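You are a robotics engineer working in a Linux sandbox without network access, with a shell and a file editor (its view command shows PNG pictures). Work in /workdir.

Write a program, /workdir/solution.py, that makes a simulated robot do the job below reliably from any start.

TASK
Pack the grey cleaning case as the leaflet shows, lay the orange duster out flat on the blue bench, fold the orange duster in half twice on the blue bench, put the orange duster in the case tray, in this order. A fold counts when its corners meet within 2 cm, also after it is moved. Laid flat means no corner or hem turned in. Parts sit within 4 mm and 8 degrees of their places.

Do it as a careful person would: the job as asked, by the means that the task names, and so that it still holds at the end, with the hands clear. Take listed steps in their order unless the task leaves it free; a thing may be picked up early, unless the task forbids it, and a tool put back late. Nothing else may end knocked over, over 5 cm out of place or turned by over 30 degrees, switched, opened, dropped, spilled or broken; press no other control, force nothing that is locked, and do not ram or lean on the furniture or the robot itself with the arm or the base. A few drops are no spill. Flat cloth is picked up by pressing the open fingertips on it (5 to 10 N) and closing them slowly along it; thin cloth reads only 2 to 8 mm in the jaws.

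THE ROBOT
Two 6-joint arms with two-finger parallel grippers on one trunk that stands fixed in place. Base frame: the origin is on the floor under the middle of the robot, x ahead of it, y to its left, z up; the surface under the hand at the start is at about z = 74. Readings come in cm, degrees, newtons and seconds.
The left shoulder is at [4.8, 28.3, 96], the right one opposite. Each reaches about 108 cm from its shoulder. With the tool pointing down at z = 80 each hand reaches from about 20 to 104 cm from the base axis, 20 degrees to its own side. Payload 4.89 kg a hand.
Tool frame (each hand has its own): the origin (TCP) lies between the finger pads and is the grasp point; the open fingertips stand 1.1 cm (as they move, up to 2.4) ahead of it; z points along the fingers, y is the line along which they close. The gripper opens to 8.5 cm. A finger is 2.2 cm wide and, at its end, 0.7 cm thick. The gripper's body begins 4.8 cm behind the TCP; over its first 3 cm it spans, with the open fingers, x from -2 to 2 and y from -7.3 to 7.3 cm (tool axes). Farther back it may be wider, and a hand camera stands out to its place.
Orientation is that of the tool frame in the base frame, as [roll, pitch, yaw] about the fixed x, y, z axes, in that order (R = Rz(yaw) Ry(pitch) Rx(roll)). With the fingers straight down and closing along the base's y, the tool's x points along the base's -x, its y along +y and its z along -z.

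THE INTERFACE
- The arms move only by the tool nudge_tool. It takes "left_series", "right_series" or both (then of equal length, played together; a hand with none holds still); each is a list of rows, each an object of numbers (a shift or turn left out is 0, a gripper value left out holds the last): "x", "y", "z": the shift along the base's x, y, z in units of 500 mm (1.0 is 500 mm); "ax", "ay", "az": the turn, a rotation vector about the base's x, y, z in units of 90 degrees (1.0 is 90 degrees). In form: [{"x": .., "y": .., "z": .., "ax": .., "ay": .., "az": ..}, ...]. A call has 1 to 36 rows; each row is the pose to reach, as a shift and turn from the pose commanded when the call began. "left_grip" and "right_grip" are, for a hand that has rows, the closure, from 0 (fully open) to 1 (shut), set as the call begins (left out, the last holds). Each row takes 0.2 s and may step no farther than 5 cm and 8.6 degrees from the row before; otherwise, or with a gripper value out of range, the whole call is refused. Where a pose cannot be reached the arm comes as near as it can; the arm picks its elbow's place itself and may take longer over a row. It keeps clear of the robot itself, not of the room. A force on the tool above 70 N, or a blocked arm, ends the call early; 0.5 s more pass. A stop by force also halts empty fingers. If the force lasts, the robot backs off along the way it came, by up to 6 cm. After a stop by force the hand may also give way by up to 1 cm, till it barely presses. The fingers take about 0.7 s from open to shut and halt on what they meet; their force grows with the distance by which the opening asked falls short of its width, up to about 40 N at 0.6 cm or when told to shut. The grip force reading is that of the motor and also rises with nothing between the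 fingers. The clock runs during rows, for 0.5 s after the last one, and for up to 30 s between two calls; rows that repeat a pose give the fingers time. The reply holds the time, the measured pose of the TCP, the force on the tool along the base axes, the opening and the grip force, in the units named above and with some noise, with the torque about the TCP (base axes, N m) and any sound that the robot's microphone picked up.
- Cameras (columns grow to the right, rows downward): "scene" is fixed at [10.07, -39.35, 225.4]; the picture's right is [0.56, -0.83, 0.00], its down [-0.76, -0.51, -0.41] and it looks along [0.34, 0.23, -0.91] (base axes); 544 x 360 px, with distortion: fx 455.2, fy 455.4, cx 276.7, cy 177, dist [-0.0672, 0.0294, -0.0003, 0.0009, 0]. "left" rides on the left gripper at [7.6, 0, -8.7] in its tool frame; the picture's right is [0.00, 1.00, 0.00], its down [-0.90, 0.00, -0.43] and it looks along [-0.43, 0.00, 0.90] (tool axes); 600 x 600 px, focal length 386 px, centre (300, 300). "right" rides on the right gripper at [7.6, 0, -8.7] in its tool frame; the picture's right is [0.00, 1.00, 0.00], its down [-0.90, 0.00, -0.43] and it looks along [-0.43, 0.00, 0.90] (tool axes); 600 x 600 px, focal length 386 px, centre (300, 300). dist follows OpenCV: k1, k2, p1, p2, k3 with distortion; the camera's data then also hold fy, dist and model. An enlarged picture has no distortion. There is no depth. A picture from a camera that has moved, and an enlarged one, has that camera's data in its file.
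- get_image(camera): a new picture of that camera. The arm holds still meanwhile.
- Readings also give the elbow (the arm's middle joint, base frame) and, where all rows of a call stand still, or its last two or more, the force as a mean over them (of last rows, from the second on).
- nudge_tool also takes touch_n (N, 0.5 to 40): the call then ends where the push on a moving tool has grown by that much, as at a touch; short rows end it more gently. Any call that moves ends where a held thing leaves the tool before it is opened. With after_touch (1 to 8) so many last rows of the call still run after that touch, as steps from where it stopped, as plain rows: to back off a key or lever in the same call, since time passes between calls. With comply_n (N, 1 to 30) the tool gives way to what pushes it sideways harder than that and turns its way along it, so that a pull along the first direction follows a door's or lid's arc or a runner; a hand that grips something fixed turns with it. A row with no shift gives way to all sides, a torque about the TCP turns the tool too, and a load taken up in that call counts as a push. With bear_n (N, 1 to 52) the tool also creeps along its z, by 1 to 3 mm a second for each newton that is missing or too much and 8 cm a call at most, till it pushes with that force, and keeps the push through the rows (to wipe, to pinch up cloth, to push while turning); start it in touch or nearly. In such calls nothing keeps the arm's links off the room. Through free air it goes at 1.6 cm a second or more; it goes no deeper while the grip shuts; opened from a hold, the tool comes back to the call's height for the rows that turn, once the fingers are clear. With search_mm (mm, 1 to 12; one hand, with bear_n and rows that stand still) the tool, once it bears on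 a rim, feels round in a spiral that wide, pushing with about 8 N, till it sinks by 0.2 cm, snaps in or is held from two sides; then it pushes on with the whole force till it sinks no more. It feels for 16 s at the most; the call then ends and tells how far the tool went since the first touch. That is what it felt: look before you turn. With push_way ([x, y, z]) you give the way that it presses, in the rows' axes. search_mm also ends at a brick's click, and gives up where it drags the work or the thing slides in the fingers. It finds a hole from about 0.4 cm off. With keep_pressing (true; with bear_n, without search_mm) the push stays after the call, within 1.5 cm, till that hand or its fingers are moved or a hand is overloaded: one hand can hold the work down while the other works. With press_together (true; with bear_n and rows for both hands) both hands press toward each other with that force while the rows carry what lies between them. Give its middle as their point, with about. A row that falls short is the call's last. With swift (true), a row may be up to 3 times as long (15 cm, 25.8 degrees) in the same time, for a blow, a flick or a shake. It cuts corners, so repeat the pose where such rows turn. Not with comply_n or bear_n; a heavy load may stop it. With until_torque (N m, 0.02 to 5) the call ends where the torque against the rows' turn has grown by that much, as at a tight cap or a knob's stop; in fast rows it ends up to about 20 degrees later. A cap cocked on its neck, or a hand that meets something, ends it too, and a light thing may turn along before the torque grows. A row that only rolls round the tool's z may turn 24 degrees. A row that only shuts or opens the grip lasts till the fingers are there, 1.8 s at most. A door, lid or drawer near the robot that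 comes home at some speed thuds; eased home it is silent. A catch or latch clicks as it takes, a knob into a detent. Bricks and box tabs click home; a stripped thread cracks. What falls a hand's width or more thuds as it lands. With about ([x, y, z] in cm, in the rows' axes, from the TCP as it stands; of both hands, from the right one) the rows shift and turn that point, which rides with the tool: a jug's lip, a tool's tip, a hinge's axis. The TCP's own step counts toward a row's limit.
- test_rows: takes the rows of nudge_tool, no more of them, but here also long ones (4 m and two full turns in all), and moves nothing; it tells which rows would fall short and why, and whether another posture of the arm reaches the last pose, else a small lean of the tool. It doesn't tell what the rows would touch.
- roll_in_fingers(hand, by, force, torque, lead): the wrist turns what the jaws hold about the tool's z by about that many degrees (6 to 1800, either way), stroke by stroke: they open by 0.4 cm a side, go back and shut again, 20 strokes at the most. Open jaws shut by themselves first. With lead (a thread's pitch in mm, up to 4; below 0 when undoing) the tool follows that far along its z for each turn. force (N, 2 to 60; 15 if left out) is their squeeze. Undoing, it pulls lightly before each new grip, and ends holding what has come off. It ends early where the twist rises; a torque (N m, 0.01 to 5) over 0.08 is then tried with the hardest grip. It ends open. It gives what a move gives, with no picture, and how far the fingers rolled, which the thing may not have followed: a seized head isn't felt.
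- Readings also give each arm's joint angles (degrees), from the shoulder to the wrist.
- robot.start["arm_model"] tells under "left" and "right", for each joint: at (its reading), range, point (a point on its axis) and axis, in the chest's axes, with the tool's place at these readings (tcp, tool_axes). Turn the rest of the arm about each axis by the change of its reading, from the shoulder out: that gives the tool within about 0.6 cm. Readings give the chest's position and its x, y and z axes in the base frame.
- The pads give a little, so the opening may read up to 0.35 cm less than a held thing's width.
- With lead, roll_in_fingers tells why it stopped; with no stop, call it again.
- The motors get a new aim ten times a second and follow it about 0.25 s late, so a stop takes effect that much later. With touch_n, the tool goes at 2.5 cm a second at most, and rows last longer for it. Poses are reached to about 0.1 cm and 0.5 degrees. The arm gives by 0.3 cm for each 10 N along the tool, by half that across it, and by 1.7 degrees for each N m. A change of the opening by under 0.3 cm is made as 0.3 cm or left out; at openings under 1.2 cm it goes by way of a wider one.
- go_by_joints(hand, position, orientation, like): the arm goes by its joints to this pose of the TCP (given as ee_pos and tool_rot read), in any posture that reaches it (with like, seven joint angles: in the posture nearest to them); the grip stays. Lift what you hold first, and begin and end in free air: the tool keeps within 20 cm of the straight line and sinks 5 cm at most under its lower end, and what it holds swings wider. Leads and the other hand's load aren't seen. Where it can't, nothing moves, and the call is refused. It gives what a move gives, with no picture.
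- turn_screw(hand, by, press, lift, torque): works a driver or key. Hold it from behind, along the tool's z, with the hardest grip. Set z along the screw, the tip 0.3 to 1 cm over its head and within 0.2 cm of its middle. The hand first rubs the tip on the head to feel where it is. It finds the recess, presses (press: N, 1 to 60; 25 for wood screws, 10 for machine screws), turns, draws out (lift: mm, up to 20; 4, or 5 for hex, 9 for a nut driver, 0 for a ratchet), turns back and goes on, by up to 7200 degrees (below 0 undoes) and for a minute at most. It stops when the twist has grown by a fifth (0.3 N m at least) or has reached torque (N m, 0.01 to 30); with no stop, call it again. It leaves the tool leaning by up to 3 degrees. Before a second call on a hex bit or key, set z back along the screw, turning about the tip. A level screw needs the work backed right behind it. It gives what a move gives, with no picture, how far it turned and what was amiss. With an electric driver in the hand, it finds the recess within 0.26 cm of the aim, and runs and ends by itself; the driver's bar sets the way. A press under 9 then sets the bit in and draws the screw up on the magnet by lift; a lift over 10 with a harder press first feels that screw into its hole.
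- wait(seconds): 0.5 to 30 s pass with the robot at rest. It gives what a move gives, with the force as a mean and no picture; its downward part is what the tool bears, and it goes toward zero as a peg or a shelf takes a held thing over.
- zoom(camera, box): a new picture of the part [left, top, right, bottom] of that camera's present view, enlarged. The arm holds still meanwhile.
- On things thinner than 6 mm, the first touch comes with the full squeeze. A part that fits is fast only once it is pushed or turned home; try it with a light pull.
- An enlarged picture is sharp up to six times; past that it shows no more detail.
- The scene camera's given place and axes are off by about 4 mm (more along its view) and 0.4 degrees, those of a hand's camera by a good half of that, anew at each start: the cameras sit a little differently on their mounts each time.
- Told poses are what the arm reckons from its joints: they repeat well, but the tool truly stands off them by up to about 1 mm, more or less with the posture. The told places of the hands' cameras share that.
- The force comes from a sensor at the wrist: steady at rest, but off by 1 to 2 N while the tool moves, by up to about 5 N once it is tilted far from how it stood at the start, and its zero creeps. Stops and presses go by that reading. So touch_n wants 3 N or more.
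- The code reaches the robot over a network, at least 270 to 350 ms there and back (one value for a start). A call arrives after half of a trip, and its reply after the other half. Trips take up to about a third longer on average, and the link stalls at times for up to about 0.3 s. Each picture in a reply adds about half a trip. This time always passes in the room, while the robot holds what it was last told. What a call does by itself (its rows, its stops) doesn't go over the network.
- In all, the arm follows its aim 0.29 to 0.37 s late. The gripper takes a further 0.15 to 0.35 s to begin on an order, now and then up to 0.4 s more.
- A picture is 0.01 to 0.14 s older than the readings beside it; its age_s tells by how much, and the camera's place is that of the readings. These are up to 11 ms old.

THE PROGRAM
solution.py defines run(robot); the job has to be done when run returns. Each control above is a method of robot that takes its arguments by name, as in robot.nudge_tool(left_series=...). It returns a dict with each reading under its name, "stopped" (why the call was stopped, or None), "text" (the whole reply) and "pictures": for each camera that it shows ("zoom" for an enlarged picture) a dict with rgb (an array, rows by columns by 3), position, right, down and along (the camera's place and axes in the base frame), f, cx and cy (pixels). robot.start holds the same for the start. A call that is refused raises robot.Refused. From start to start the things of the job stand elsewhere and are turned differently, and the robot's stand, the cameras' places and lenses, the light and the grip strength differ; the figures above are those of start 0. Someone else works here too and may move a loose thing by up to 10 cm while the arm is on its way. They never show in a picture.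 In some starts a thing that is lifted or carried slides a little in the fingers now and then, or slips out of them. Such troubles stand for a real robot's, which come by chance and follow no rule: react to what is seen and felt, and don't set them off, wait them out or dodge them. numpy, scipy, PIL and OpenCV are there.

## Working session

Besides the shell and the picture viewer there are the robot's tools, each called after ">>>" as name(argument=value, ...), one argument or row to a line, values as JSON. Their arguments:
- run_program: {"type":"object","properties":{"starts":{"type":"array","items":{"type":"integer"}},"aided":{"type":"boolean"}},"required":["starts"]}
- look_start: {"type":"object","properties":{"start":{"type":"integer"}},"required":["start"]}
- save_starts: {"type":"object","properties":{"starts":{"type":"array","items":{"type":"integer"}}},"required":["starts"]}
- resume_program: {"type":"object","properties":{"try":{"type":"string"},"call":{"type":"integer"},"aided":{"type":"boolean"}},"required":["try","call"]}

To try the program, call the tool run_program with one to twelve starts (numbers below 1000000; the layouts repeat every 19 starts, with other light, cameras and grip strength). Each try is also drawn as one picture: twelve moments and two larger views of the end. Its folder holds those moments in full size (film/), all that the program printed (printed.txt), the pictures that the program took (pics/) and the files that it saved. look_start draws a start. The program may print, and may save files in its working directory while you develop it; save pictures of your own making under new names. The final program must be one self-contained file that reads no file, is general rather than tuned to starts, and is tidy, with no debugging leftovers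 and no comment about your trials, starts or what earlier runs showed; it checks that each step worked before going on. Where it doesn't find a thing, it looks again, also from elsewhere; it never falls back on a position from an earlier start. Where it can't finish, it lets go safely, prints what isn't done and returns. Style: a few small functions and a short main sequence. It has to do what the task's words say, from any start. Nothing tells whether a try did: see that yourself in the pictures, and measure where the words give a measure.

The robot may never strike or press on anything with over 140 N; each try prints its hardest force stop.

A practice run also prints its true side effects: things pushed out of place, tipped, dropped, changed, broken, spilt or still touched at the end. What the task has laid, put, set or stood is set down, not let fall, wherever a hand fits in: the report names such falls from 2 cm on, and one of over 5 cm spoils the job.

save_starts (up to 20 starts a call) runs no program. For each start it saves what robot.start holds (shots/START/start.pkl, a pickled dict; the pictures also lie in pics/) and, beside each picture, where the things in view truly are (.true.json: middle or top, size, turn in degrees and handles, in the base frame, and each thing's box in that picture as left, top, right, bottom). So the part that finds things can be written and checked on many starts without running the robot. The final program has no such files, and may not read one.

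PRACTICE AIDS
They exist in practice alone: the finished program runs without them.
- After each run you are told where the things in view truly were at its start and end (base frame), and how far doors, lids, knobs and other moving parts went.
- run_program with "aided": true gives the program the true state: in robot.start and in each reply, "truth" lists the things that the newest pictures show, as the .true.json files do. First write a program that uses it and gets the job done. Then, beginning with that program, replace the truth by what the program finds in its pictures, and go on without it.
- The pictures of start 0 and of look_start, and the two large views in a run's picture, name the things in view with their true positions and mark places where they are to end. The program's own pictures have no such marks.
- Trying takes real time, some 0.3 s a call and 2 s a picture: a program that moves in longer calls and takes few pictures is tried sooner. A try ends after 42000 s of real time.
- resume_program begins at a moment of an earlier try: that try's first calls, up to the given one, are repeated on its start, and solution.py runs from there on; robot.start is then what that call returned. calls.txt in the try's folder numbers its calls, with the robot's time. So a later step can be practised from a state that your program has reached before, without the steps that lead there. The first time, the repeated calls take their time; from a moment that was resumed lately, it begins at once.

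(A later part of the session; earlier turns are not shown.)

```bash
cd /workdir/dev; wc -l *.py; cat p0_core.py
```

```text
   58 base.py
   29 cm.py
   23 cyc.py
   18 data.py
   69 devlog.py
   21 exp1.py
   31 exp2.py
   15 geo.py
    9 main_pack.py
   12 mont.py
   20 offline.py
  298 p0_core.py
  364 p1_see.py
  362 p2_pack.py
  342 p3_cloth.py
   92 p4_fold.py
    6 table.py
    1 v.py
   89 x1.py
   10 x2.py
    7 x3.py
   31 x4.py
   25 x5.py
   10 x6.py
   13 x7.py
    6 x8.py
   21 x9.py
 1982 total
"""Pack the cleaning case, lay the duster flat, fold it twice and put it in the case's tray.

Lengths are in cm and angles in degrees, in the robot's base frame. A tool pose is a pair
(position, Rotation).
"""
from collections import namedtuple
from copy import deepcopy
from itertools import permutations, product

import cv2
import numpy as np
from scipy.ndimage import distance_transform_edt, gaussian_filter1d, map_coordinates, maximum_filter
from scipy.optimize import least_squares
from scipy.spatial.transform import Rotation

BENCH_Z = 74.0
UP = np.array([0.0, 0.0, 1.0])
HANDS = ("left", "right")
SIDE = {"left": 1, "right": -1}
OTHER = {"left": "right", "right": "left"}
OPEN = 8.5
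ROW_TIME = 0.2


class Failed(Exception):
    """A step did not work and cannot be put right."""


# ---------------------------------------------------------------- geometry

def turn(axis, degrees):
    return Rotation.from_euler(axis, degrees, degrees=True)


DOWN = turn("y", 180)


def tool(yaw=0.0, tilt=0.0, roll=0.0):
    """Fingers down, closing across `yaw`; `tilt` points them along yaw, `roll` to its left."""
    return turn("z", yaw) * turn("y", -tilt) * turn("x", roll) * DOWN


def tool_angles(hand, rotation):
    """The yaw, tilt and roll of a tool rotation, the yaw within the range of this hand's wrist."""
    yaw, pitch, roll = (rotation * DOWN.inv()).as_euler("ZYX", degrees=True)
    return np.array([wrap(yaw + 25 * SIDE[hand]) - 25 * SIDE[hand], -pitch, roll])


def at(point, z):
    return np.array([point[0], point[1], z], float)


def heading(degrees):
    return np.array([np.cos(np.radians(degrees)), np.sin(np.radians(degrees)), 0.0])


def bearing(vector):
    return float(np.degrees(np.arctan2(vector[1], vector[0])))


def wrap(degrees, period=360):
    return (degrees + period / 2) % period - period / 2


def norm(vectors):
    return np.linalg.norm(vectors, axis=-1)


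def unit(vector):
    return vector / max(norm(vector), 1e-9)


def swing(start, end):
    """The shortest rotation that takes one direction to another."""
    return Rotation.align_vectors([end], [start])[0]


def ring(count):
    angles = np.arange(count) * 2 * np.pi / count
    return np.stack([np.cos(angles), np.sin(angles), 0 * angles], axis=1)


def tip_length(gap):
    """How far the fingertips stand ahead of the TCP at this opening."""
    return float(np.interp(gap, [0, 2, 4, 6, OPEN], [2.4, 2.4, 2.25, 1.9, 1.1]))


def climb(score, start, steps, halvings):
    """Pattern search for the maximum of `score`; returns the value and the place."""
    place, steps = np.array(start, float), np.array(steps, float)
    best = score(place)
    for _ in range(halvings):
        for _ in range(12):
            trials = [place + sign * move for move in np.diag(steps) if move.any() for sign in (1, -1)]
            values = [score(trial) for trial in trials]
            if max(values) <= best:
                break
            best, place = max(values), trials[int(np.argmax(values))]
        steps /= 2
    return best, place


def reaches(hand, position, rotation):
    """Whether the pose lies well inside the arm's reach and its wrist's range."""
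    finger, side = rotation.apply(UP), SIDE[hand]
    wrist = position - 24.2 * finger - [6.0, 42.0 * side, 96.0]
    distance = norm(wrist[:2])
    if distance < 24:
        return False
    shoulder = bearing(wrist) + side * np.degrees(np.arcsin(12.7 / distance))
    across = heading(shoulder + 90)
    forearm_end = wrist - 10 * unit(np.cross(finger, across))
    stretch = np.hypot(forearm_end @ heading(shoulder), forearm_end[2])
    twist = tool_angles(hand, rotation)[0] - shoulder
    return 16 < stretch < 79.5 and abs(twist) < 168 and abs(finger @ across) < 0.94


# ---------------------------------------------------------------- pictures

UNSEEN, BENCH, RED, GREEN, YELLOW, WHITE, BLUE, DARK, BROWN, ORANGE, GREY = range(11)


def log_colours(rgb):
    """Warmth (red over blue), greenness and lightness of each pixel, as logarithms."""
    red, green, blue = np.log(cv2.GaussianBlur(rgb.astype(np.float32), (0, 0), 0.9) + 4).transpose(2, 0, 1)
    return red - blue, green - (red + blue) / 2, (red + green + blue) / 3


def bench_tint(rgb):
    """Warmth and greenness of the blue bench as this camera shows it."""
    warm, green, light = log_colours(rgb)
    blue = (warm < -0.15) & (abs(green) < 0.1) & (light > np.median(light))
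    return np.median(warm[blue]), np.median(green[blue])


class View:
    """A hand camera's picture, placed in the base frame and sorted into colours."""

    def __init__(self, picture, tint, mount, hand_hulls):
        self.picture = picture
        self.focal, self.centre = picture["f"], np.array([picture["cx"], picture["cy"]]) - 0.5
        self.grey = cv2.GaussianBlur(picture["rgb"].astype(np.float32).mean(axis=2), (0, 0), 0.8)
        self.remount(mount)
        warm, green, light = log_colours(picture["rgb"])
        self.warm, self.green = warm - tint[0], green - tint[1]
        self.colours = self.sort_colours(light)
        for hull in hand_hulls:
            self.fill(self.colours, hull, UNSEEN)

    def remount(self, mount):
        """Correct the told camera by a shift and a turn in its own axes."""
        told = np.array([self.picture[name] for name in ("right", "down", "along")])
        self.position = self.picture["position"] + mount[:3] @ told
        self.axes = Rotation.from_rotvec(mount[3:], degrees=True).as_matrix() @ told

    def sort_colours(self, light):
        warm, green = self.warm, self.green
        like_bench = (abs(warm) < 0.16) & (abs(green) < 0.06)
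        lit = like_bench & (light > 4.2)
        light -= np.median(light[lit]) if lit.mean() > 0.02 else 5.0
        rules = [
            (like_bench & (light > -0.85), BENCH),
            ((green > 0.09) & (warm < 0.35), GREEN),
            ((green < -0.09) & (warm < 0.05) & (light > -1.2), BLUE),
            ((green < -0.22) & (warm > 0.25), RED),
            ((warm > 0.85) & (green > -0.11) & (warm / 2 - green > 0.48), ORANGE),
            ((warm > 0.55) & (green > 0.0), YELLOW),
            ((warm > 0.5) & (green < -0.07) & (light < -0.3), BROWN),
            (light > -0.25, WHITE),
        ]
        return np.select(*zip(*rules), DARK).astype(np.uint8)

    def pixels(self, points):
        local = (np.asarray(points, float) - self.position) @ self.axes.T
        return self.centre + self.focal * local[..., :2] / np.maximum(local[..., 2:], 0.5)

    def rays(self, pixels):
        flat = (np.asarray(pixels, float) - self.centre) / self.focal
        return np.concatenate([flat, np.ones_like(flat[..., :1])], axis=-1) @ self.axes

    def on_level(self, pixels, z):
        """Where the pixels' rays meet the level plane at height z."""
        rays = self.rays(pixels)
        return self.position + rays * (z - self.position[2]) / np.minimum(rays[..., 2:], -1e-3)

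    def ground(self, z):
        """Where each pixel's ray meets the level plane at height z."""
        return self.on_level(np.moveaxis(np.indices(self.colours.shape)[::-1], 0, -1), z)

    def sample(self, image, points, order=0):
        """The image's values at these points of the room; 0 outside the picture."""
        pixels = self.pixels(points)
        return map_coordinates(image, [pixels[..., 1], pixels[..., 0]], order=order)

    def fill(self, image, points, value, origin=(0, 0)):
        """Paint the outline of a convex body into an image."""
        corners = np.clip((self.pixels(points) - origin) * 16, -1e5, 1e5)
        cv2.fillConvexPoly(image, cv2.convexHull(np.round(corners).astype(np.int32)), int(value), shift=4)


# ---------------------------------------------------------------- arms

class Rig:
    """Both arms and their cameras."""

    def __init__(self, robot):
        self.robot, self.state = robot, robot.start
        self.tint = {hand: bench_tint(robot.start["pictures"][hand]["rgb"]) for hand in HANDS}
        self.mount = {hand: np.zeros(6) for hand in HANDS}
        self.held = {}

    def position(self, hand):
        return np.array(self.state[f"{hand}_ee_pos"])

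    def rotation(self, hand):
        return Rotation.from_euler("xyz", self.state[f"{hand}_tool_rot"], degrees=True)

    def pose(self, hand):
        return self.position(hand), self.rotation(hand)

    def gap(self, hand):
        return self.state[f"{hand}_finger_gap"]

    def play(self, paths, gaps=None, **options):
        """Run through one pose a row for each hand; returns why it was stopped, if it was."""
        options.update({f"{hand}_grip": float(np.clip(1 - gap / OPEN, 0, 1)) for hand, gap in (gaps or {}).items()})
        for first in range(0, max(map(len, paths.values())), 36):
            for hand, path in paths.items():
                position, rotation = self.pose(hand)
                rows = [[*(p - position) / 50, *(r * rotation.inv()).as_rotvec(degrees=True) / 90]
                        for p, r in path[first:first + 36]]
                options[f"{hand}_series"] = [dict(zip(("x", "y", "z", "ax", "ay", "az"), map(float, row)))
                                             for row in rows]
            try:
                self.state = self.robot.nudge_tool(**options)
            except self.robot.Refused as refusal:
                return str(refusal)
            if self.state["stopped"]:
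                return self.state["stopped"]
        missed = max(norm(self.position(hand) - path[-1][0]) for hand, path in paths.items())
        return "out of reach" if missed > 2 and "out of reach" in self.state["text"] else None

    def move(self, routes, speed=22.0, settle=0, **options):
        """Take each hand through its list of poses, in step, starting and ending gently."""
        keys = {hand: np.array([[*p, *tool_angles(hand, r)] for p, r in [self.pose(hand), *route]])
                for hand, route in routes.items()}
        legs = np.diff(list(keys.values()), axis=1)
        rows = np.maximum(norm(legs[..., :3]) / speed, norm(legs[..., 3:]) / 36).max(axis=0) / ROW_TIME
        times = []
        for leg, count in enumerate(rows):
            ease_in = [0.4] if leg == 0 and count > 1 else []
            ease_out = [0.6, 0.25] if leg == len(rows) - 1 and count > 1 else []
            steps = np.array(ease_in + [1.0] * max(int(np.ceil(count - sum(ease_in + ease_out))), 1) + ease_out)
            times += list(leg + np.cumsum(steps) / steps.sum())
        times += [len(rows)] * settle
        paths = {}
        for hand, key in keys.items():
            values = np.stack([np.interp(times, range(len(key)), column) for column in key.T], axis=1)
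            paths[hand] = [(value[:3], tool(*value[3:])) for value in values]
        return self.play(paths, **options)

    def go(self, hand, *poses, gap=None, **options):
        return self.move({hand: poses}, gaps=None if gap is None else {hand: gap}, **options)

    def shift(self, hand, offset, **options):
        return self.go(hand, (self.position(hand) + offset, self.rotation(hand)), **options)

    def grip(self, gaps, rows=1, **options):
        return self.play({hand: [self.pose(hand)] * rows for hand in gaps}, gaps, **options)

    def hulls(self, hand):
        """Convex bodies that cover the gripper, to mask it in pictures."""
        position, rotation = self.pose(hand)
        half, tip = self.gap(hand) / 2, tip_length(self.gap(hand))
        bodies = [product((-2.5, 2.5), (-4.2, 4.2), (-7.8, -4.6))]
        for side in (1, -1):
            bodies.append(product((-1.3, 1.3), (side * (half - 0.2), side * (half + 1.1)), (tip + 0.2, tip - 4)))
            bodies.append([*product((-2.1, 2.1), (side * (half - 0.2), side * (half + 3.2)), (tip - 3.7,)),
                           *product((-2.1, 2.1), (side * 0.5, side * 7.5), (-6.5,))])
        return [position + rotation.apply(list(body)) for body in bodies]

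    def look(self, hand, box=None):
        if box is None:
            picture = self.robot.get_image(camera=hand)["pictures"][hand]
        else:
            picture = self.robot.zoom(camera=hand, box=box)["pictures"]["zoom"]
        return View(picture, self.tint[hand], self.mount[hand], self.hulls(hand))

    def look_at(self, hand, points, margin=25):
        """An enlarged picture that holds these points."""
        position, rotation = self.pose(hand)
        local = rotation.inv().apply(np.reshape(points, (-1, 3)) - position) - [7.6, 0, -8.7]
        local = local @ np.array([[0, 1, 0], [-0.902, 0, -0.431], [-0.431, 0, 0.902]]).T
        pixels = 300 + self.robot.start["pictures"][hand]["f"] * local[:, :2] / local[:, 2:]
        half = float(np.clip(np.ptp(pixels, axis=0).max() / 2 + margin, 60, 300))
        middle = np.clip((pixels.min(axis=0) + pixels.max(axis=0)) / 2, half, 600 - half)
        return self.look(hand, [int(value) for value in (*(middle - half), *(middle + half))])
```

```bash
cd /workdir/dev; cat p3_cloth.py
```

```text
# ---------------------------------------------------------------- seeing the duster

DUSTER_SIDE = 29.1
# outline: points 0.25 cm apart; frame: the smallest rectangle around it; corners: its points nearest the frame's. All anticlockwise.
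Duster = namedtuple("Duster", "outline centre area frame corners")
# A corner of the outline, the direction into the cloth from it, and its angle.
Tip = namedtuple("Tip", "point inward angle index")
# Where the duster is worked on: the middle of the clear bench that both hands reach, and the bench's edge before it.
Site = namedtuple("Site", "case middle edge")


def trace(view, z):
    """The duster as it shows on the level z, and whether all of it is in view; None if it does not show."""
    vivid = (view.colours == ORANGE) & (view.warm + 3 * view.green > 1.05)
    mask = largest(cv2.morphologyEx(vivid.astype(np.uint8), cv2.MORPH_OPEN, np.ones((3, 3))))
    if mask.sum() < 1500:
        return None, False
    contour = max(cv2.findContours(mask.astype(np.uint8), cv2.RETR_EXTERNAL, cv2.CHAIN_APPROX_NONE)[0], key=len)
    points = gaussian_filter1d(view.on_level(contour[:, 0], z), 1.0, axis=0, mode="wrap")
    area = cv2.contourArea(points[:, :2].astype(np.float32), oriented=True)
    points = points[::int(np.sign(area))]
    along = np.cumsum(norm(points - np.roll(points, 1, axis=0)))
    outline = np.stack([np.interp(np.arange(0, along[-1], 0.25), along, column) for column in points.T], axis=1)
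    middle_xy, size, yaw = cv2.minAreaRect(outline[:, :2].astype(np.float32))
    frame = at(middle_xy, z) + turn("z", yaw).apply(np.array([[1, 1, 0], [-1, 1, 0], [-1, -1, 0], [1, -1, 0]]) * at(size, 0) / 2)
    corners = np.array([outline[np.argmax(outline @ heading(yaw + 45 + 90 * k))] for k in range(4)])
    hidden = np.pad(view.colours == UNSEEN, 1, constant_values=True).astype(np.uint8)
    whole = not (cv2.dilate(hidden, np.ones((7, 7)))[1:-1, 1:-1] & mask).any()
    return Duster(outline, at(middle_xy, z), abs(area), frame, corners), whole


def look_down(rig, case, spot, height):
    """A picture of the bench around the spot, taken by the right hand if it reaches."""
    poses = {hand: (at(spot + [-0.11 * height, 0.1 * height * SIDE[hand], 0], BENCH_Z + height), tool()) for hand in HANDS}
    hand = "right" if reaches("right", *poses["right"]) else "left"
    rig.move({hand: [poses[hand]], OTHER[hand]: [parked(OTHER[hand], case)]}, gaps=dict.fromkeys(HANDS, OPEN), settle=1)
    return rig.look(hand)


def find_site(rig, case):
    """Measure the bench's front edge beside the case."""
    withdraw(rig)
    y = max(case[1] + 47, 10)
    plan = Plan((10, y - 25), (80, y + 15), 0.1)
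    for back in (3, 13):
        colours = plan.colours([look_down(rig, case, at([case[0] - back, y - 8], BENCH_Z), 47)], BENCH_Z)[0]
        first = int(np.median(np.argmax(plan.opened(colours == BENCH, 1.5), axis=0)))
        if first > 10 and np.mean(colours[first - 10] != UNSEEN) > 0.5:
            edge = at([plan.cells[first, 0, 0], y], BENCH_Z)
            log("edge", edge)
            return Site(case, edge + [18.5, 0, 0], edge)
    raise Failed("the bench's edge is not in sight")


def see_duster(rig, case, spot, height=47):
    """Look for the duster at the spot, then all over the bench."""
    withdraw(rig)
    for spot in [spot] + [at(case[:2] + offset, BENCH_Z) for offset in ((0, 45), (10, 70), (-3, 5), (20, 40))]:
        for _ in range(3):
            duster, whole = trace(look_down(rig, case, spot, height), BENCH_Z + 0.2)
            if duster is None or whole:
                break
            spot, height = duster.centre, 47
        if duster and duster.outline[:, 0].max() > case[0] - 16:
            log("duster", round(duster.area), "sides", np.round(sides(duster), 1), np.round(norm(duster.corners[:2] - duster.corners[2:]), 1), brief_truth())
            return duster
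    raise Failed("the duster is not in sight on the bench")


def sides(duster):
    return norm(np.roll(duster.corners, -1, axis=0) - duster.corners)


def tips(duster):
    """The outline's corners."""
    ahead, behind = (np.roll(duster.outline, shift, axis=0) - duster.outline for shift in (-14, 14))
    angles = np.degrees(np.arctan2(np.cross(ahead, behind)[:, 2], np.sum(ahead * behind, axis=1))) % 360
    sharpest = (angles == -maximum_filter(-angles, 21, mode="wrap")) & (angles < 140)
    return [Tip(duster.outline[i], unit(ahead[i] + behind[i]), angles[i], i) for i in np.flatnonzero(sharpest)]


def lies_flat(duster):
    """Whether the outline is the whole square."""
    diagonals = norm(duster.corners[:2] - duster.corners[2:])
    return (sides(duster).min() > DUSTER_SIDE - 1.3 and diagonals.min() > DUSTER_SIDE * 2 ** 0.5 - 2.0
            and duster.area > 0.93 * DUSTER_SIDE ** 2)


# ---------------------------------------------------------------- handling the duster

PINCH_GAP = 4.0
PINCH_INSET = 4.0
PINCH_FORCE = 8.0


def tips_at(hand, point, rotation, gap=0.0):
    """The tool pose that has the fingertips at the point, leaning outward if that is needed to reach it."""
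    axis = unit(np.cross(point - [6, 42 * SIDE[hand], 0], UP))
    for lean in range(0, 41, 5):
        leaning = Rotation.from_rotvec(lean * axis, degrees=True) * rotation
        position = point - leaning.apply([0, 0, tip_length(gap)])
        if reaches(hand, position, leaning):
            return position, leaning
    return point - rotation.apply([0, 0, tip_length(gap)]), rotation


def closing_along(direction, prefer):
    """The yaw, nearest the preferred one, at which the fingers close along this direction."""
    return prefer + wrap(bearing(direction) - 90 - prefer, 180)


def fingertips(rig, hand):
    return rig.position(hand) + rig.rotation(hand).apply([0, 0, tip_length(rig.gap(hand))])


def holds_cloth(rig, hand):
    return 0.04 < rig.gap(hand) < 3


def press(rig, hands, force):
    """Bear down with the fingertips until each hand feels about this force."""
    for _ in range(4):
        rig.play({hand: [rig.pose(hand)] * 4 for hand in hands}, bear_n=force)
        if all(rig.state[f"{hand}_force"][2] > force - 2.5 for hand in hands):
            return


def clamp(rig, hands):
    """Fingers that have halted on soft cloth without squeezing it are shut once more."""
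    weak = [hand for hand in hands if rig.state[f"{hand}_gripper_force"] < 15]
    if weak:
        rig.grip({hand: rig.gap(hand) + 0.35 for hand in weak})
        rig.grip(dict.fromkeys(weak, 0))
    return weak


def pinch(rig, case, grips, gap=PINCH_GAP, layers=1):
    """Press each hand's open fingertips on the cloth at its (spot, rotation) and close them on a ridge of it."""
    centre = np.mean([spot for spot, _ in grips.values()], axis=0)
    routes = {hand: [tips_at(hand, spot + 16 * UP + 5 * unit(spot - centre), rotation, gap),
                     *(tips_at(hand, spot + height * UP, rotation, gap) for height in (8, 1))]
              for hand, (spot, rotation) in grips.items()}
    if rig.move({hand: routes.get(hand, [parked(hand, case)] * 3) for hand in HANDS}, gaps=dict.fromkeys(grips, gap), settle=1):
        raise Failed("the hands do not get to the duster")
    empty = list(grips)
    for wider in (1, 1.5, None):
        press(rig, empty, PINCH_FORCE)
        rig.grip(dict.fromkeys(empty, 0), rows=3, bear_n=PINCH_FORCE)
        weak = clamp(rig, empty)
        log("pinched", {h: (np.round(grips[h][0][:2], 1).tolist(), rig.gap(h), rig.state[h + "_gripper_force"], h in weak) for h in empty})
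        empty = [hand for hand in empty if rig.gap(hand) < 0.135 * layers]
        if not empty:
            return
        if wider:
            rig.move({hand: [routes[hand][-1]] for hand in empty}, gaps=dict.fromkeys(empty, gap + wider), settle=4)
    raise Failed("the fingers did not pick up the duster")


def carry_cloth(rig, routes, **options):
    """Take the fingertips through these (point, rotation), and check that they still hold the cloth."""
    stopped = rig.move({hand: [tips_at(hand, *step) for step in route] for hand, route in routes.items()}, **options)
    if not all(holds_cloth(rig, hand) for hand in routes) or stopped and "touch_n" not in options:
        raise Failed("the duster slipped out of the fingers")


def tilted(rotation, toward, degrees):
    """The tool's rotation with its fingers swung toward this level direction."""
    return Rotation.from_rotvec(degrees * np.cross(toward, UP), degrees=True) * rotation


class Hem:
    """An edge of the duster that both hands have just pinched; `line` is the bearing from the right hand to the left."""

    def __init__(self, rig):
        left, right = (fingertips(rig, hand) for hand in HANDS)
        self.rig, self.middle, self.width, self.line = rig, (left + right) / 2, norm(left - right), bearing(left - right)
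        self.line = 90 + wrap(self.line - 90)
        self.rotations = {hand: turn("z", -self.line) * rig.rotation(hand) for hand in HANDS}

    def carry(self, points, lines=None, tilts=0, **options):
        """Take the edge's middle through these points; `tilts` point the fingers toward the robot."""
        steps = list(zip(points, *(np.broadcast_to(values, len(points)) for values in (self.line if lines is None else lines, tilts))))
        carry_cloth(self.rig, {hand: [(point + SIDE[hand] * self.width / 2 * heading(line),
                                       tilted(turn("z", line) * rotation, heading(line + 90), tilt)) for point, line, tilt in steps]
                               for hand, rotation in self.rotations.items()}, **options)
        self.middle, self.line = steps[-1][:2]

    def lift(self, top):
        """Lift the edge to this point, turning it square to the robot on the way."""
        shares = np.linspace(0.2, 1, 5)
        self.carry(self.middle + np.outer(shares, top - self.middle) + np.outer(1 - shares, 6 * UP),
                   np.linspace(self.line, 90, len(shares)))

    def draw_taut(self, slack):
        self.width = DUSTER_SIDE - 1
        self.carry([self.middle], touch_n=3)
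        self.width = norm(fingertips(self.rig, "left") - fingertips(self.rig, "right")) - slack
        log("taut", round(self.width + slack, 1), [(self.rig.gap(h), self.rig.state[h + "_force"][1]) for h in HANDS], corner_span())


def let_go(rig, hands, gap=PINCH_GAP):
    rig.grip(dict.fromkeys(hands, gap), rows=2)
    rig.move({hand: [(rig.position(hand) + 10 * UP, rig.rotation(hand))] for hand in hands})


def put_cloth_down(rig, site):
    """After a failed step: bring what the hands still hold over the bench, lower it and let go."""
    holding = [hand for hand in HANDS if holds_cloth(rig, hand)]
    if any(rig.position(hand)[2] > BENCH_Z + 4 for hand in holding):
        start = np.mean([fingertips(rig, hand) for hand in holding], axis=0)
        route = (at(start, max(start[2], BENCH_Z + 18)), site.middle + [8, 0, 18], site.middle + [8, 0, 2])
        rig.move({hand: [(rig.position(hand) + point - start, rig.rotation(hand)) for point in route] if hand in holding
                  else [(rig.position(hand) + [0, 8 * SIDE[hand], 20], rig.rotation(hand)), *[parked(hand, site.case)] * 2]
                  for hand in HANDS})
    rig.grip(dict.fromkeys(HANDS, PINCH_GAP), rows=2)
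    withdraw(rig)


def lay_route(end, way, hang, drag):
    """Fingertip points that sweep a cloth hanging this far onto the bench and draw it along the way to the end."""
    steps = ((hang + drag + 3, hang + 2), (hang + drag - 2, hang - 3), (0, 2.8), (0, 0.7))
    return [end - way * back + UP * height for back, height in steps]


def draw_out(rig, site, duster):
    """Hang the duster from one of its tips and lay it out along the bench."""
    options = [(norm(tip.point - duster.centre) - 0.08 * max(tip.angle, 90) + 2 * SIDE[hand] * tip.inward[1], tip.index, hand, tip)
               for tip, hand in product(tips(duster), HANDS) if reaches(hand, tip.point + 6 * UP, tool())
               and (hand == "right" or not over_case(site.case, tip.point))]
    if not options:
        raise Failed("the duster is out of reach")
    hand, tip = max(options)[2:]
    way, spot = heading(-90 * SIDE[hand]), tip.point + PINCH_INSET * tip.inward
    change = wrap(bearing(way) - bearing(tip.inward), 180)
    yaw = closing_along(tip.inward, -change / 2)
    pinch(rig, site.case, {hand: (spot, tool(yaw))})
    route = lay_route(site.middle + 15 * way, way, 36, 10)
    route = [((spot + duster.centre) / 2 + 22 * UP, tool(yaw))] + [(point, tool(yaw + change)) for point in route]
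    carry_cloth(rig, {hand: route})
    let_go(rig, [hand])


def edge_merit(duster, first, second):
    """How much the outline from one tip on to another looks like a whole hem of the duster."""
    between = np.roll(duster.outline, -first.index, axis=0)[:(second.index - first.index) % len(duster.outline)]
    chord = second.point - first.point
    bulge = abs(np.cross(unit(chord), between - first.point)[:, 2]).mean()
    span = norm(chord) - DUSTER_SIDE
    return -max(-0.5 * span, 3 * (span - 0.8)) - bulge - 0.08 * (abs(first.angle - 90) + abs(second.angle - 90))


def likeliest_hem(duster, held):
    """The two tips, anticlockwise, that most look like the ends of a hem; or None. The side last `held` counts less."""
    options = [(edge_merit(duster, first, second) - 1.5 * outward(first.point, second.point) @ held, first.point, second.point)
               for first, second in permutations(tips(duster), 2) if norm(first.point - second.point) > 19]
    merit, *ends = max(options, key=lambda option: option[0], default=[-99])
    log("hem", round(merit, 1), np.round(ends, 1).tolist())
    return ends if merit > -9 else None


def worst_hem(duster):
    """Of a duster that lacks only corners, the ends of the hem most turned in, leaving out the far one."""
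    lack = [norm(duster.outline - corner).min() for corner in duster.frame]
    ends = [corner + 0.5 * missing * unit(duster.centre - corner) for corner, missing in zip(duster.frame, lack)]
    facing = [outward(duster.frame[k - 1], duster.frame[k])[0] for k in range(4)]
    k = max(range(4), key=lambda k: lack[k - 1] + lack[k] - facing[k] - 99 * (facing[k] > 0.35))
    log("worst", np.round(lack, 1), k)
    return ends[k - 1], ends[k]


def outward(first, second):
    """The direction out of the cloth from its edge between two points, taken anticlockwise."""
    return unit(np.cross(second - first, UP))


def facing_grips(left, right, inset, lean=0):
    """Pinches for both hands on the line between two points, closing across it; the cameras face out if they can."""
    grips = {}
    for hand, end, other in (("left", left, right), ("right", right, left)):
        spot, yaw = end + inset * unit(other - end), bearing(other - end)
        usable = reaches(hand, *tips_at(hand, spot, tool(yaw, lean)))
        grips[hand] = spot, tool(yaw, lean) if usable else tool(yaw + 180, -lean)
    return grips


def spread(rig, site, ends, way, past_edge):
    """Hang the duster from a hem, draw it taut and lay it out this way.

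    Laid toward the robot and past the bench's edge, the held hem falls open when it is let go.
    """
    left, right = (end - PINCH_INSET * outward(*ends) for end in ends[::-int(np.sign(way[0]))])
    pinch(rig, site.case, facing_grips(left, right, 2.3))
    hem = Hem(rig)
    hem.width = min(hem.width, DUSTER_SIDE - 6)
    end = 30 if way[0] > 0 else OPT["past"] if past_edge else 10
    route = lay_route(site.edge + [end, 0, 0], way, DUSTER_SIDE - 5, 8 if way[0] < 0 and past_edge else 3)
    hem.lift(route[0])
    hem.draw_taut(0.4)
    hem.carry(route[1:], speed=18)
    let_go(rig, HANDS, OPT["lg"])


def draw_in(rig, site, duster):
    """Press on the far corners and draw the duster back from the bench's edge."""
    corners = duster.corners[np.argsort(-duster.corners[:, 0])[:2]]
    spots = [corner + 4.5 * unit(duster.centre - corner) for corner in corners]
    if abs(spots[0][1] - spots[1][1]) > 14 and spots[1][0] > site.edge[0] + 3:
        spots = dict(zip(HANDS, sorted(spots, key=lambda spot: -spot[1])))
    else:
        spots = {nearer_hand(spots[0]): spots[0]}
    rig.move({hand: [tips_at(hand, spots[hand] + height * UP, tool(-45 * SIDE[hand])) if hand in spots else parked(hand, site.case)
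                     for height in (14, 1)] for hand in HANDS}, gaps=dict.fromkeys(spots, 0), settle=1)
    press(rig, spots, 5)
    distance = np.clip(site.edge[0] + DUSTER_SIDE + 4 - corners[1, 0], 4, 14)
    rig.move({hand: [(rig.position(hand) + [distance, 0, 0], rig.rotation(hand))] for hand in spots}, speed=8, bear_n=5)


def lay_flat(rig, site, spot):
    """Spread the duster until it lies flat; returns it."""
    held, spreads = np.zeros(3), 0
    for _ in range(OPT["steps"]):
        duster, spot = see_duster(rig, site.case, spot), site.middle
        share = duster.area / DUSTER_SIDE ** 2
        try:
            if duster.outline[:, 0].min() < site.edge[0] + 0.3:
                draw_in(rig, site, duster)
            elif lies_flat(duster):
                return duster
            elif share > 0.88 and norm(duster.frame - np.roll(duster.frame, 1, axis=0)).min() > DUSTER_SIDE - 1.5:
                held = heading(180)
                spread(rig, site, worst_hem(duster), held, True)
            elif share > 0.36 and (spreads < 4 or share > 0.8) and (ends := likeliest_hem(duster, held)):
                held, spreads = heading(0 if outward(*ends)[0] > 0 else 180), spreads + 1
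                spread(rig, site, ends, held, share > 0.7)
            else:
                held, spreads = np.zeros(3), 0
                draw_out(rig, site, duster)
        except Failed as failure:
            log("FAILED:", failure)
            put_cloth_down(rig, site)
    raise Failed("the duster does not lie flat")
```

```bash
cd /workdir/dev; cat p4_fold.py; cat cyc.py devlog.py x2.py x3.py v.py
```

```text
# ---------------------------------------------------------------- folding

OPT = dict(steps=24, past=-0.5, lg=5, side=1.8, gap1=4.0, gap2=6.5, first="sweep", depth=2.8, flip=1, ttilt=60, tend=17.5, th=0.8, end2=-0.6)


def side_middles(duster, toward):
    """The middles of the side that faces this way and of the opposite one."""
    middles = (duster.corners + np.roll(duster.corners, -1, axis=0)) / 2
    return np.roll(middles, -np.argmax(middles @ toward), axis=0)[::2]


def most_tilt(point):
    """How far the hands can tilt toward the robot with the fingertips here."""
    return min(point[0], 40.0)


def lift_by_middle(rig, site, duster, toward, gap, lean, layers):
    """Pinch both ends of the duster's middle line, the left hand's end this way, and lift it so that its halves hang together."""
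    pinch(rig, site.case, facing_grips(*side_middles(duster, toward), OPT["side"], lean), gap, layers)
    hem = Hem(rig)
    hem.carry([at(hem.middle, BENCH_Z + 16)], speed=14)
    return hem


def lay_toward_robot(hem, end):
    """Let the hanging halves brush the bench, draw them after the crease to the end, and let go."""
    start, tilt = end + [28, 0, 15], -most_tilt(end)
    hem.carry([(hem.middle + start) / 2, start], 90, settle=2)
    log("hang", [hem.rig.gap(h) for h in HANDS], corners_all())
    hem.carry([end + [13, 0, 10], end + [3, 0, 2.5], end + UP], tilts=[tilt / 2, tilt, tilt], speed=12, settle=1)
    lay_down(hem.rig)


def lay_down(rig):
    rig.grip(dict.fromkeys(HANDS, 2.5), rows=2)
    rig.move({hand: [(rig.position(hand) + rig.rotation(hand).apply([0, 0, -3]) + lift, rig.rotation(hand)) for lift in ([0, 0, 0], [3, 0, 8])] for hand in HANDS})


def fold_once(rig, site, duster):
    hem = lift_by_middle(rig, site, duster, heading(90), OPT["gap1"], 0, 1)
    hem.draw_taut(0.4)
    lay_toward_robot(hem, at([max(site.edge[0] + 4, 49), site.edge[1]], BENCH_Z))
    return see_duster(rig, site.case, hem.middle + [6, 0, 0], 38)


def fold_again(rig, site, duster):
    hem = lift_by_middle(rig, site, duster, heading(180), OPT["gap2"], 10, 2)
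    lay_toward_robot(hem, at([site.edge[0] + OPT["end2"], max(site.case[1] + 37, 0)], BENCH_Z))
    return see_duster(rig, site.case, hem.middle + [9, 0, 0], 28)


def take_crease(rig, site, duster):
    """Take the crease that stands out over the bench's edge by its faces, lifting it with the lower finger."""
    far, near = side_middles(duster, heading(0))
    inward, tilt = unit(far - near), most_tilt(site.edge)
    rotation = tilted(tool(bearing(inward) + 90 * OPT["flip"]), inward, tilt)
    closing = np.cos(np.radians(tilt)) * inward + np.sin(np.radians(tilt)) * UP
    depth = min(OPT["depth"], site.edge[0] - near[0] - 0.3)
    log("overhang", round(site.edge[0] - near[0], 1))

    def pose(forward, height, gap):
        lower_tip = at(near + (depth + forward) * inward, BENCH_Z + height)
        return lower_tip + gap / 2 * closing - rotation.apply([0, 0, tip_length(gap)]), rotation

    low = 1.3 - OPEN * closing[2]
    rig.move({"right": [pose(-1, 14, OPEN), pose(-5.5, 4, OPEN), pose(-5.5, low, OPEN), pose(-1.8, low, OPEN)],
              "left": [parked("left", site.case)] * 4}, gaps={"right": OPEN}, settle=1)
    rig.go("right", pose(-0.5, -0.4, OPEN), speed=6)
    for gap in (6, 4, 2.2):
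        rig.go("right", pose(-0.3, 0, gap), gap=gap, settle=1)
    rig.go("right", pose(0, 0.4, 0.5), gap=0, settle=3)
    log("clamped", rig.gap("right"), rig.state["right_gripper_force"])
    clamp(rig, ["right"])
    return inward


def stow(rig, site, duster):
    """Take the folded duster by its last crease and draw it over the tray's right wall into the tray."""
    inward = take_crease(rig, site, duster)
    way, upright = heading(site.case[2] + 90), tool(site.case[2])
    wall = in_case(site.case, [TRAY_MIDDLE, -TRAY_SIZE[1] / 2, CASE_TOP])
    route = [(fingertips(rig, "right") + 15 * UP + 8 * inward, tool(bearing(inward) + 90 * OPT["flip"])), (wall + 30 * way + 15 * UP, upright),
             (wall - 5 * way + 15 * UP, tilted(upright, -way, 15)), (wall - 5 * way + 11 * UP, tilted(upright, -way, 15))]
    carry_cloth(rig, {"right": route}, speed=14, settle=2)
    log("hang", rig.gap("right"), corners_all())
    steps = ((3, 9, 0.4), (8, 5.5, 0.7), (11, 2.5, 1), (OPT["tend"], OPT["th"], 1))
    carry_cloth(rig, {"right": [(wall + along * way + height * UP, tilted(upright, -way, share * OPT["ttilt"])) for along, height, share in steps]}, speed=10, settle=1)
    rig.grip({"right": 2.0}, rows=2)
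    rig.shift("right", rig.rotation("right").apply([0, 0, -6]), speed=10)
    return see_duster(rig, site.case, in_case(site.case, [TRAY_MIDDLE, 0, TRAY_FLOOR]), 28)

def record(rig, stage, duster, cycle):
    if stage != "flat": rig.look_at("right", duster.corners, 20)
    t = truth("orange duster"); c = np.array(t["own_corners"])
    pairs = [(i, j) for i in range(4) for j in range(i) if norm(c[i] - c[j]) < 9]
    row = dict(cycle=cycle, stage=stage, call=_LOG["n"], opt=dict(OPT), corners=c.tolist(), top=t["top_z"], sides=sides(duster).round(1).tolist(), area=round(duster.area),
               seen=duster.corners[:, :2].round(2).tolist(), miss=round(max([float(norm(c[i] - c[j])) for i, j in pairs] + [0]), 1), pairs=len(pairs))
    with open("cycles.jsonl", "a") as f: f.write(_json.dumps(row) + "\n")
    log("REC", cycle, stage, row["miss"], row["pairs"], corners_all())

def cycles(rig, site, spot, variants):
    for cycle, variant in enumerate(variants):
        OPT.update(variant)
        duster = lay_flat(rig, site, spot)
        record(rig, "flat", duster, cycle)
        try:
            for name, step in (("one", fold_once), ("two", fold_again), ("tray", stow)):
                duster = step(rig, site, duster)
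                record(rig, name, duster, cycle)
        except Failed as failure:
            log("FAILED:", failure)
            put_cloth_down(rig, site)
        spot = duster.centre

# ---- development only
import time as _time, json as _json
np.set_printoptions(suppress=True, linewidth=200)
_LOG = {"robot": None, "clock": 0, "truth": {}, "t0": _time.time(), "n": 0, "file": None}
def log(*a):
    if _LOG["file"] is None: _LOG["file"] = open("log.txt", "w")
    print(f"[{_LOG['clock']:.0f}s #{_LOG['n']} r{_time.time()-_LOG['t0']:.0f}]", *a, file=_LOG["file"], flush=True)
def truth(name): return _LOG["truth"].get(name)
class Spy:
    def __init__(s, robot):
        s._r = robot; s.start = robot.start; s.Refused = robot.Refused; s._note(robot.start)
    def _note(s, r):
        _LOG["clock"] = r.get("clock", _LOG["clock"])
        for t in r.get("truth", []): _LOG["truth"][t["name"]] = t
        if r.get("truth"):
            with open("truth.jsonl", "a") as f: f.write(_json.dumps([_LOG["n"], r["truth"]]) + "\n")
        if r.get("stopped") and "as much as was asked" not in r["stopped"]: log("STOP", r["stopped"].split(";")[0][:200])
        if "text" in r and _LOG["n"]:
            with open("texts.txt", "a") as f: f.write(f"#{_LOG['n']} " + r["text"] + "\n")
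        return r
    def __getattr__(s, name):
        f = getattr(s._r, name)
        def call(**kw):
            _LOG["n"] += 1
            return s._note(f(**kw))
        return call

def cloth_truth():
    t = truth("orange duster")
    if t:
        c = np.array(t["own_corners"])
        log("  true", c.tolist(), "open", t["lies_open"], "top", t["top_z"], "sides", np.round(norm(c - np.roll(c, 1, 0)), 1), np.round(norm(c[:2] - c[2:]), 1))
        return c

def resumed(robot, mount=None):
    spy = Spy(robot)
    start = dict(robot.start)
    start["pictures"] = {h: spy.get_image(camera=h)["pictures"][h] for h in HANDS}
    spy.start = start
    rig = Rig(spy)
    if mount is not None: rig.mount["right"] = np.array(mount)
    return rig

def fold_truth(way):
    """true corner mismatches as (along way, across, up)"""
    t = truth("orange duster")
    if not t: return
    c = np.array(t["own_corners"]); R = np.array([way, np.cross(UP, way), UP])
    pairs = [(i, j) for i in range(4) for j in range(i) if norm(c[i] - c[j]) < 8]
    log("  MISS", [(np.round(R @ (c[i] - c[j]) * np.sign(c[i][2] - c[j][2] + 1e-6), 1).tolist(), round(float(norm(c[i] - c[j])), 1)) for i, j in pairs], "top", t["top_z"])

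def brief_truth():
    t = truth("orange duster")
    return t and ("open", t["lies_open"], "z", [round(c[2] - 74, 1) for c in t["own_corners"]], round(t["top_z"] - 74, 1))

def corner_span():
    t = truth("orange duster")
    if not t: return
    c = np.array(t["own_corners"]); c = c[np.argsort(-c[:, 2])]
    return round(float(norm(c[0] - c[1])), 1)

def corners_from(point):
    t = truth("orange duster")
    return t and [np.round(c - point, 1).tolist() for c in np.array(t["own_corners"]) if norm(c - point) < 14]

def corners_all():
    t = truth("orange duster")
    return t and np.round(np.array(t["own_corners"]) - [0, 0, 74], 1).tolist()

def run(robot):
    rig = Rig(Spy(robot))
    try:
        case = pack(rig)
        log("PACKED", case.round(2), rig.mount["right"].round(3).tolist())
        site = find_site(rig, case)
        cycles(rig, site, at(case[:2] + [11, 63], BENCH_Z), V)
    except Failed as failure:
        print("not done:", failure)

def run(robot):
    rig, site = from_table(robot)
    try:
        cycles(rig, site, site.middle, V)
    except Failed as failure:
        print("not done:", failure)
V = [dict(flip=1, steps=14), dict(flip=1, gap2=5.0)]
```

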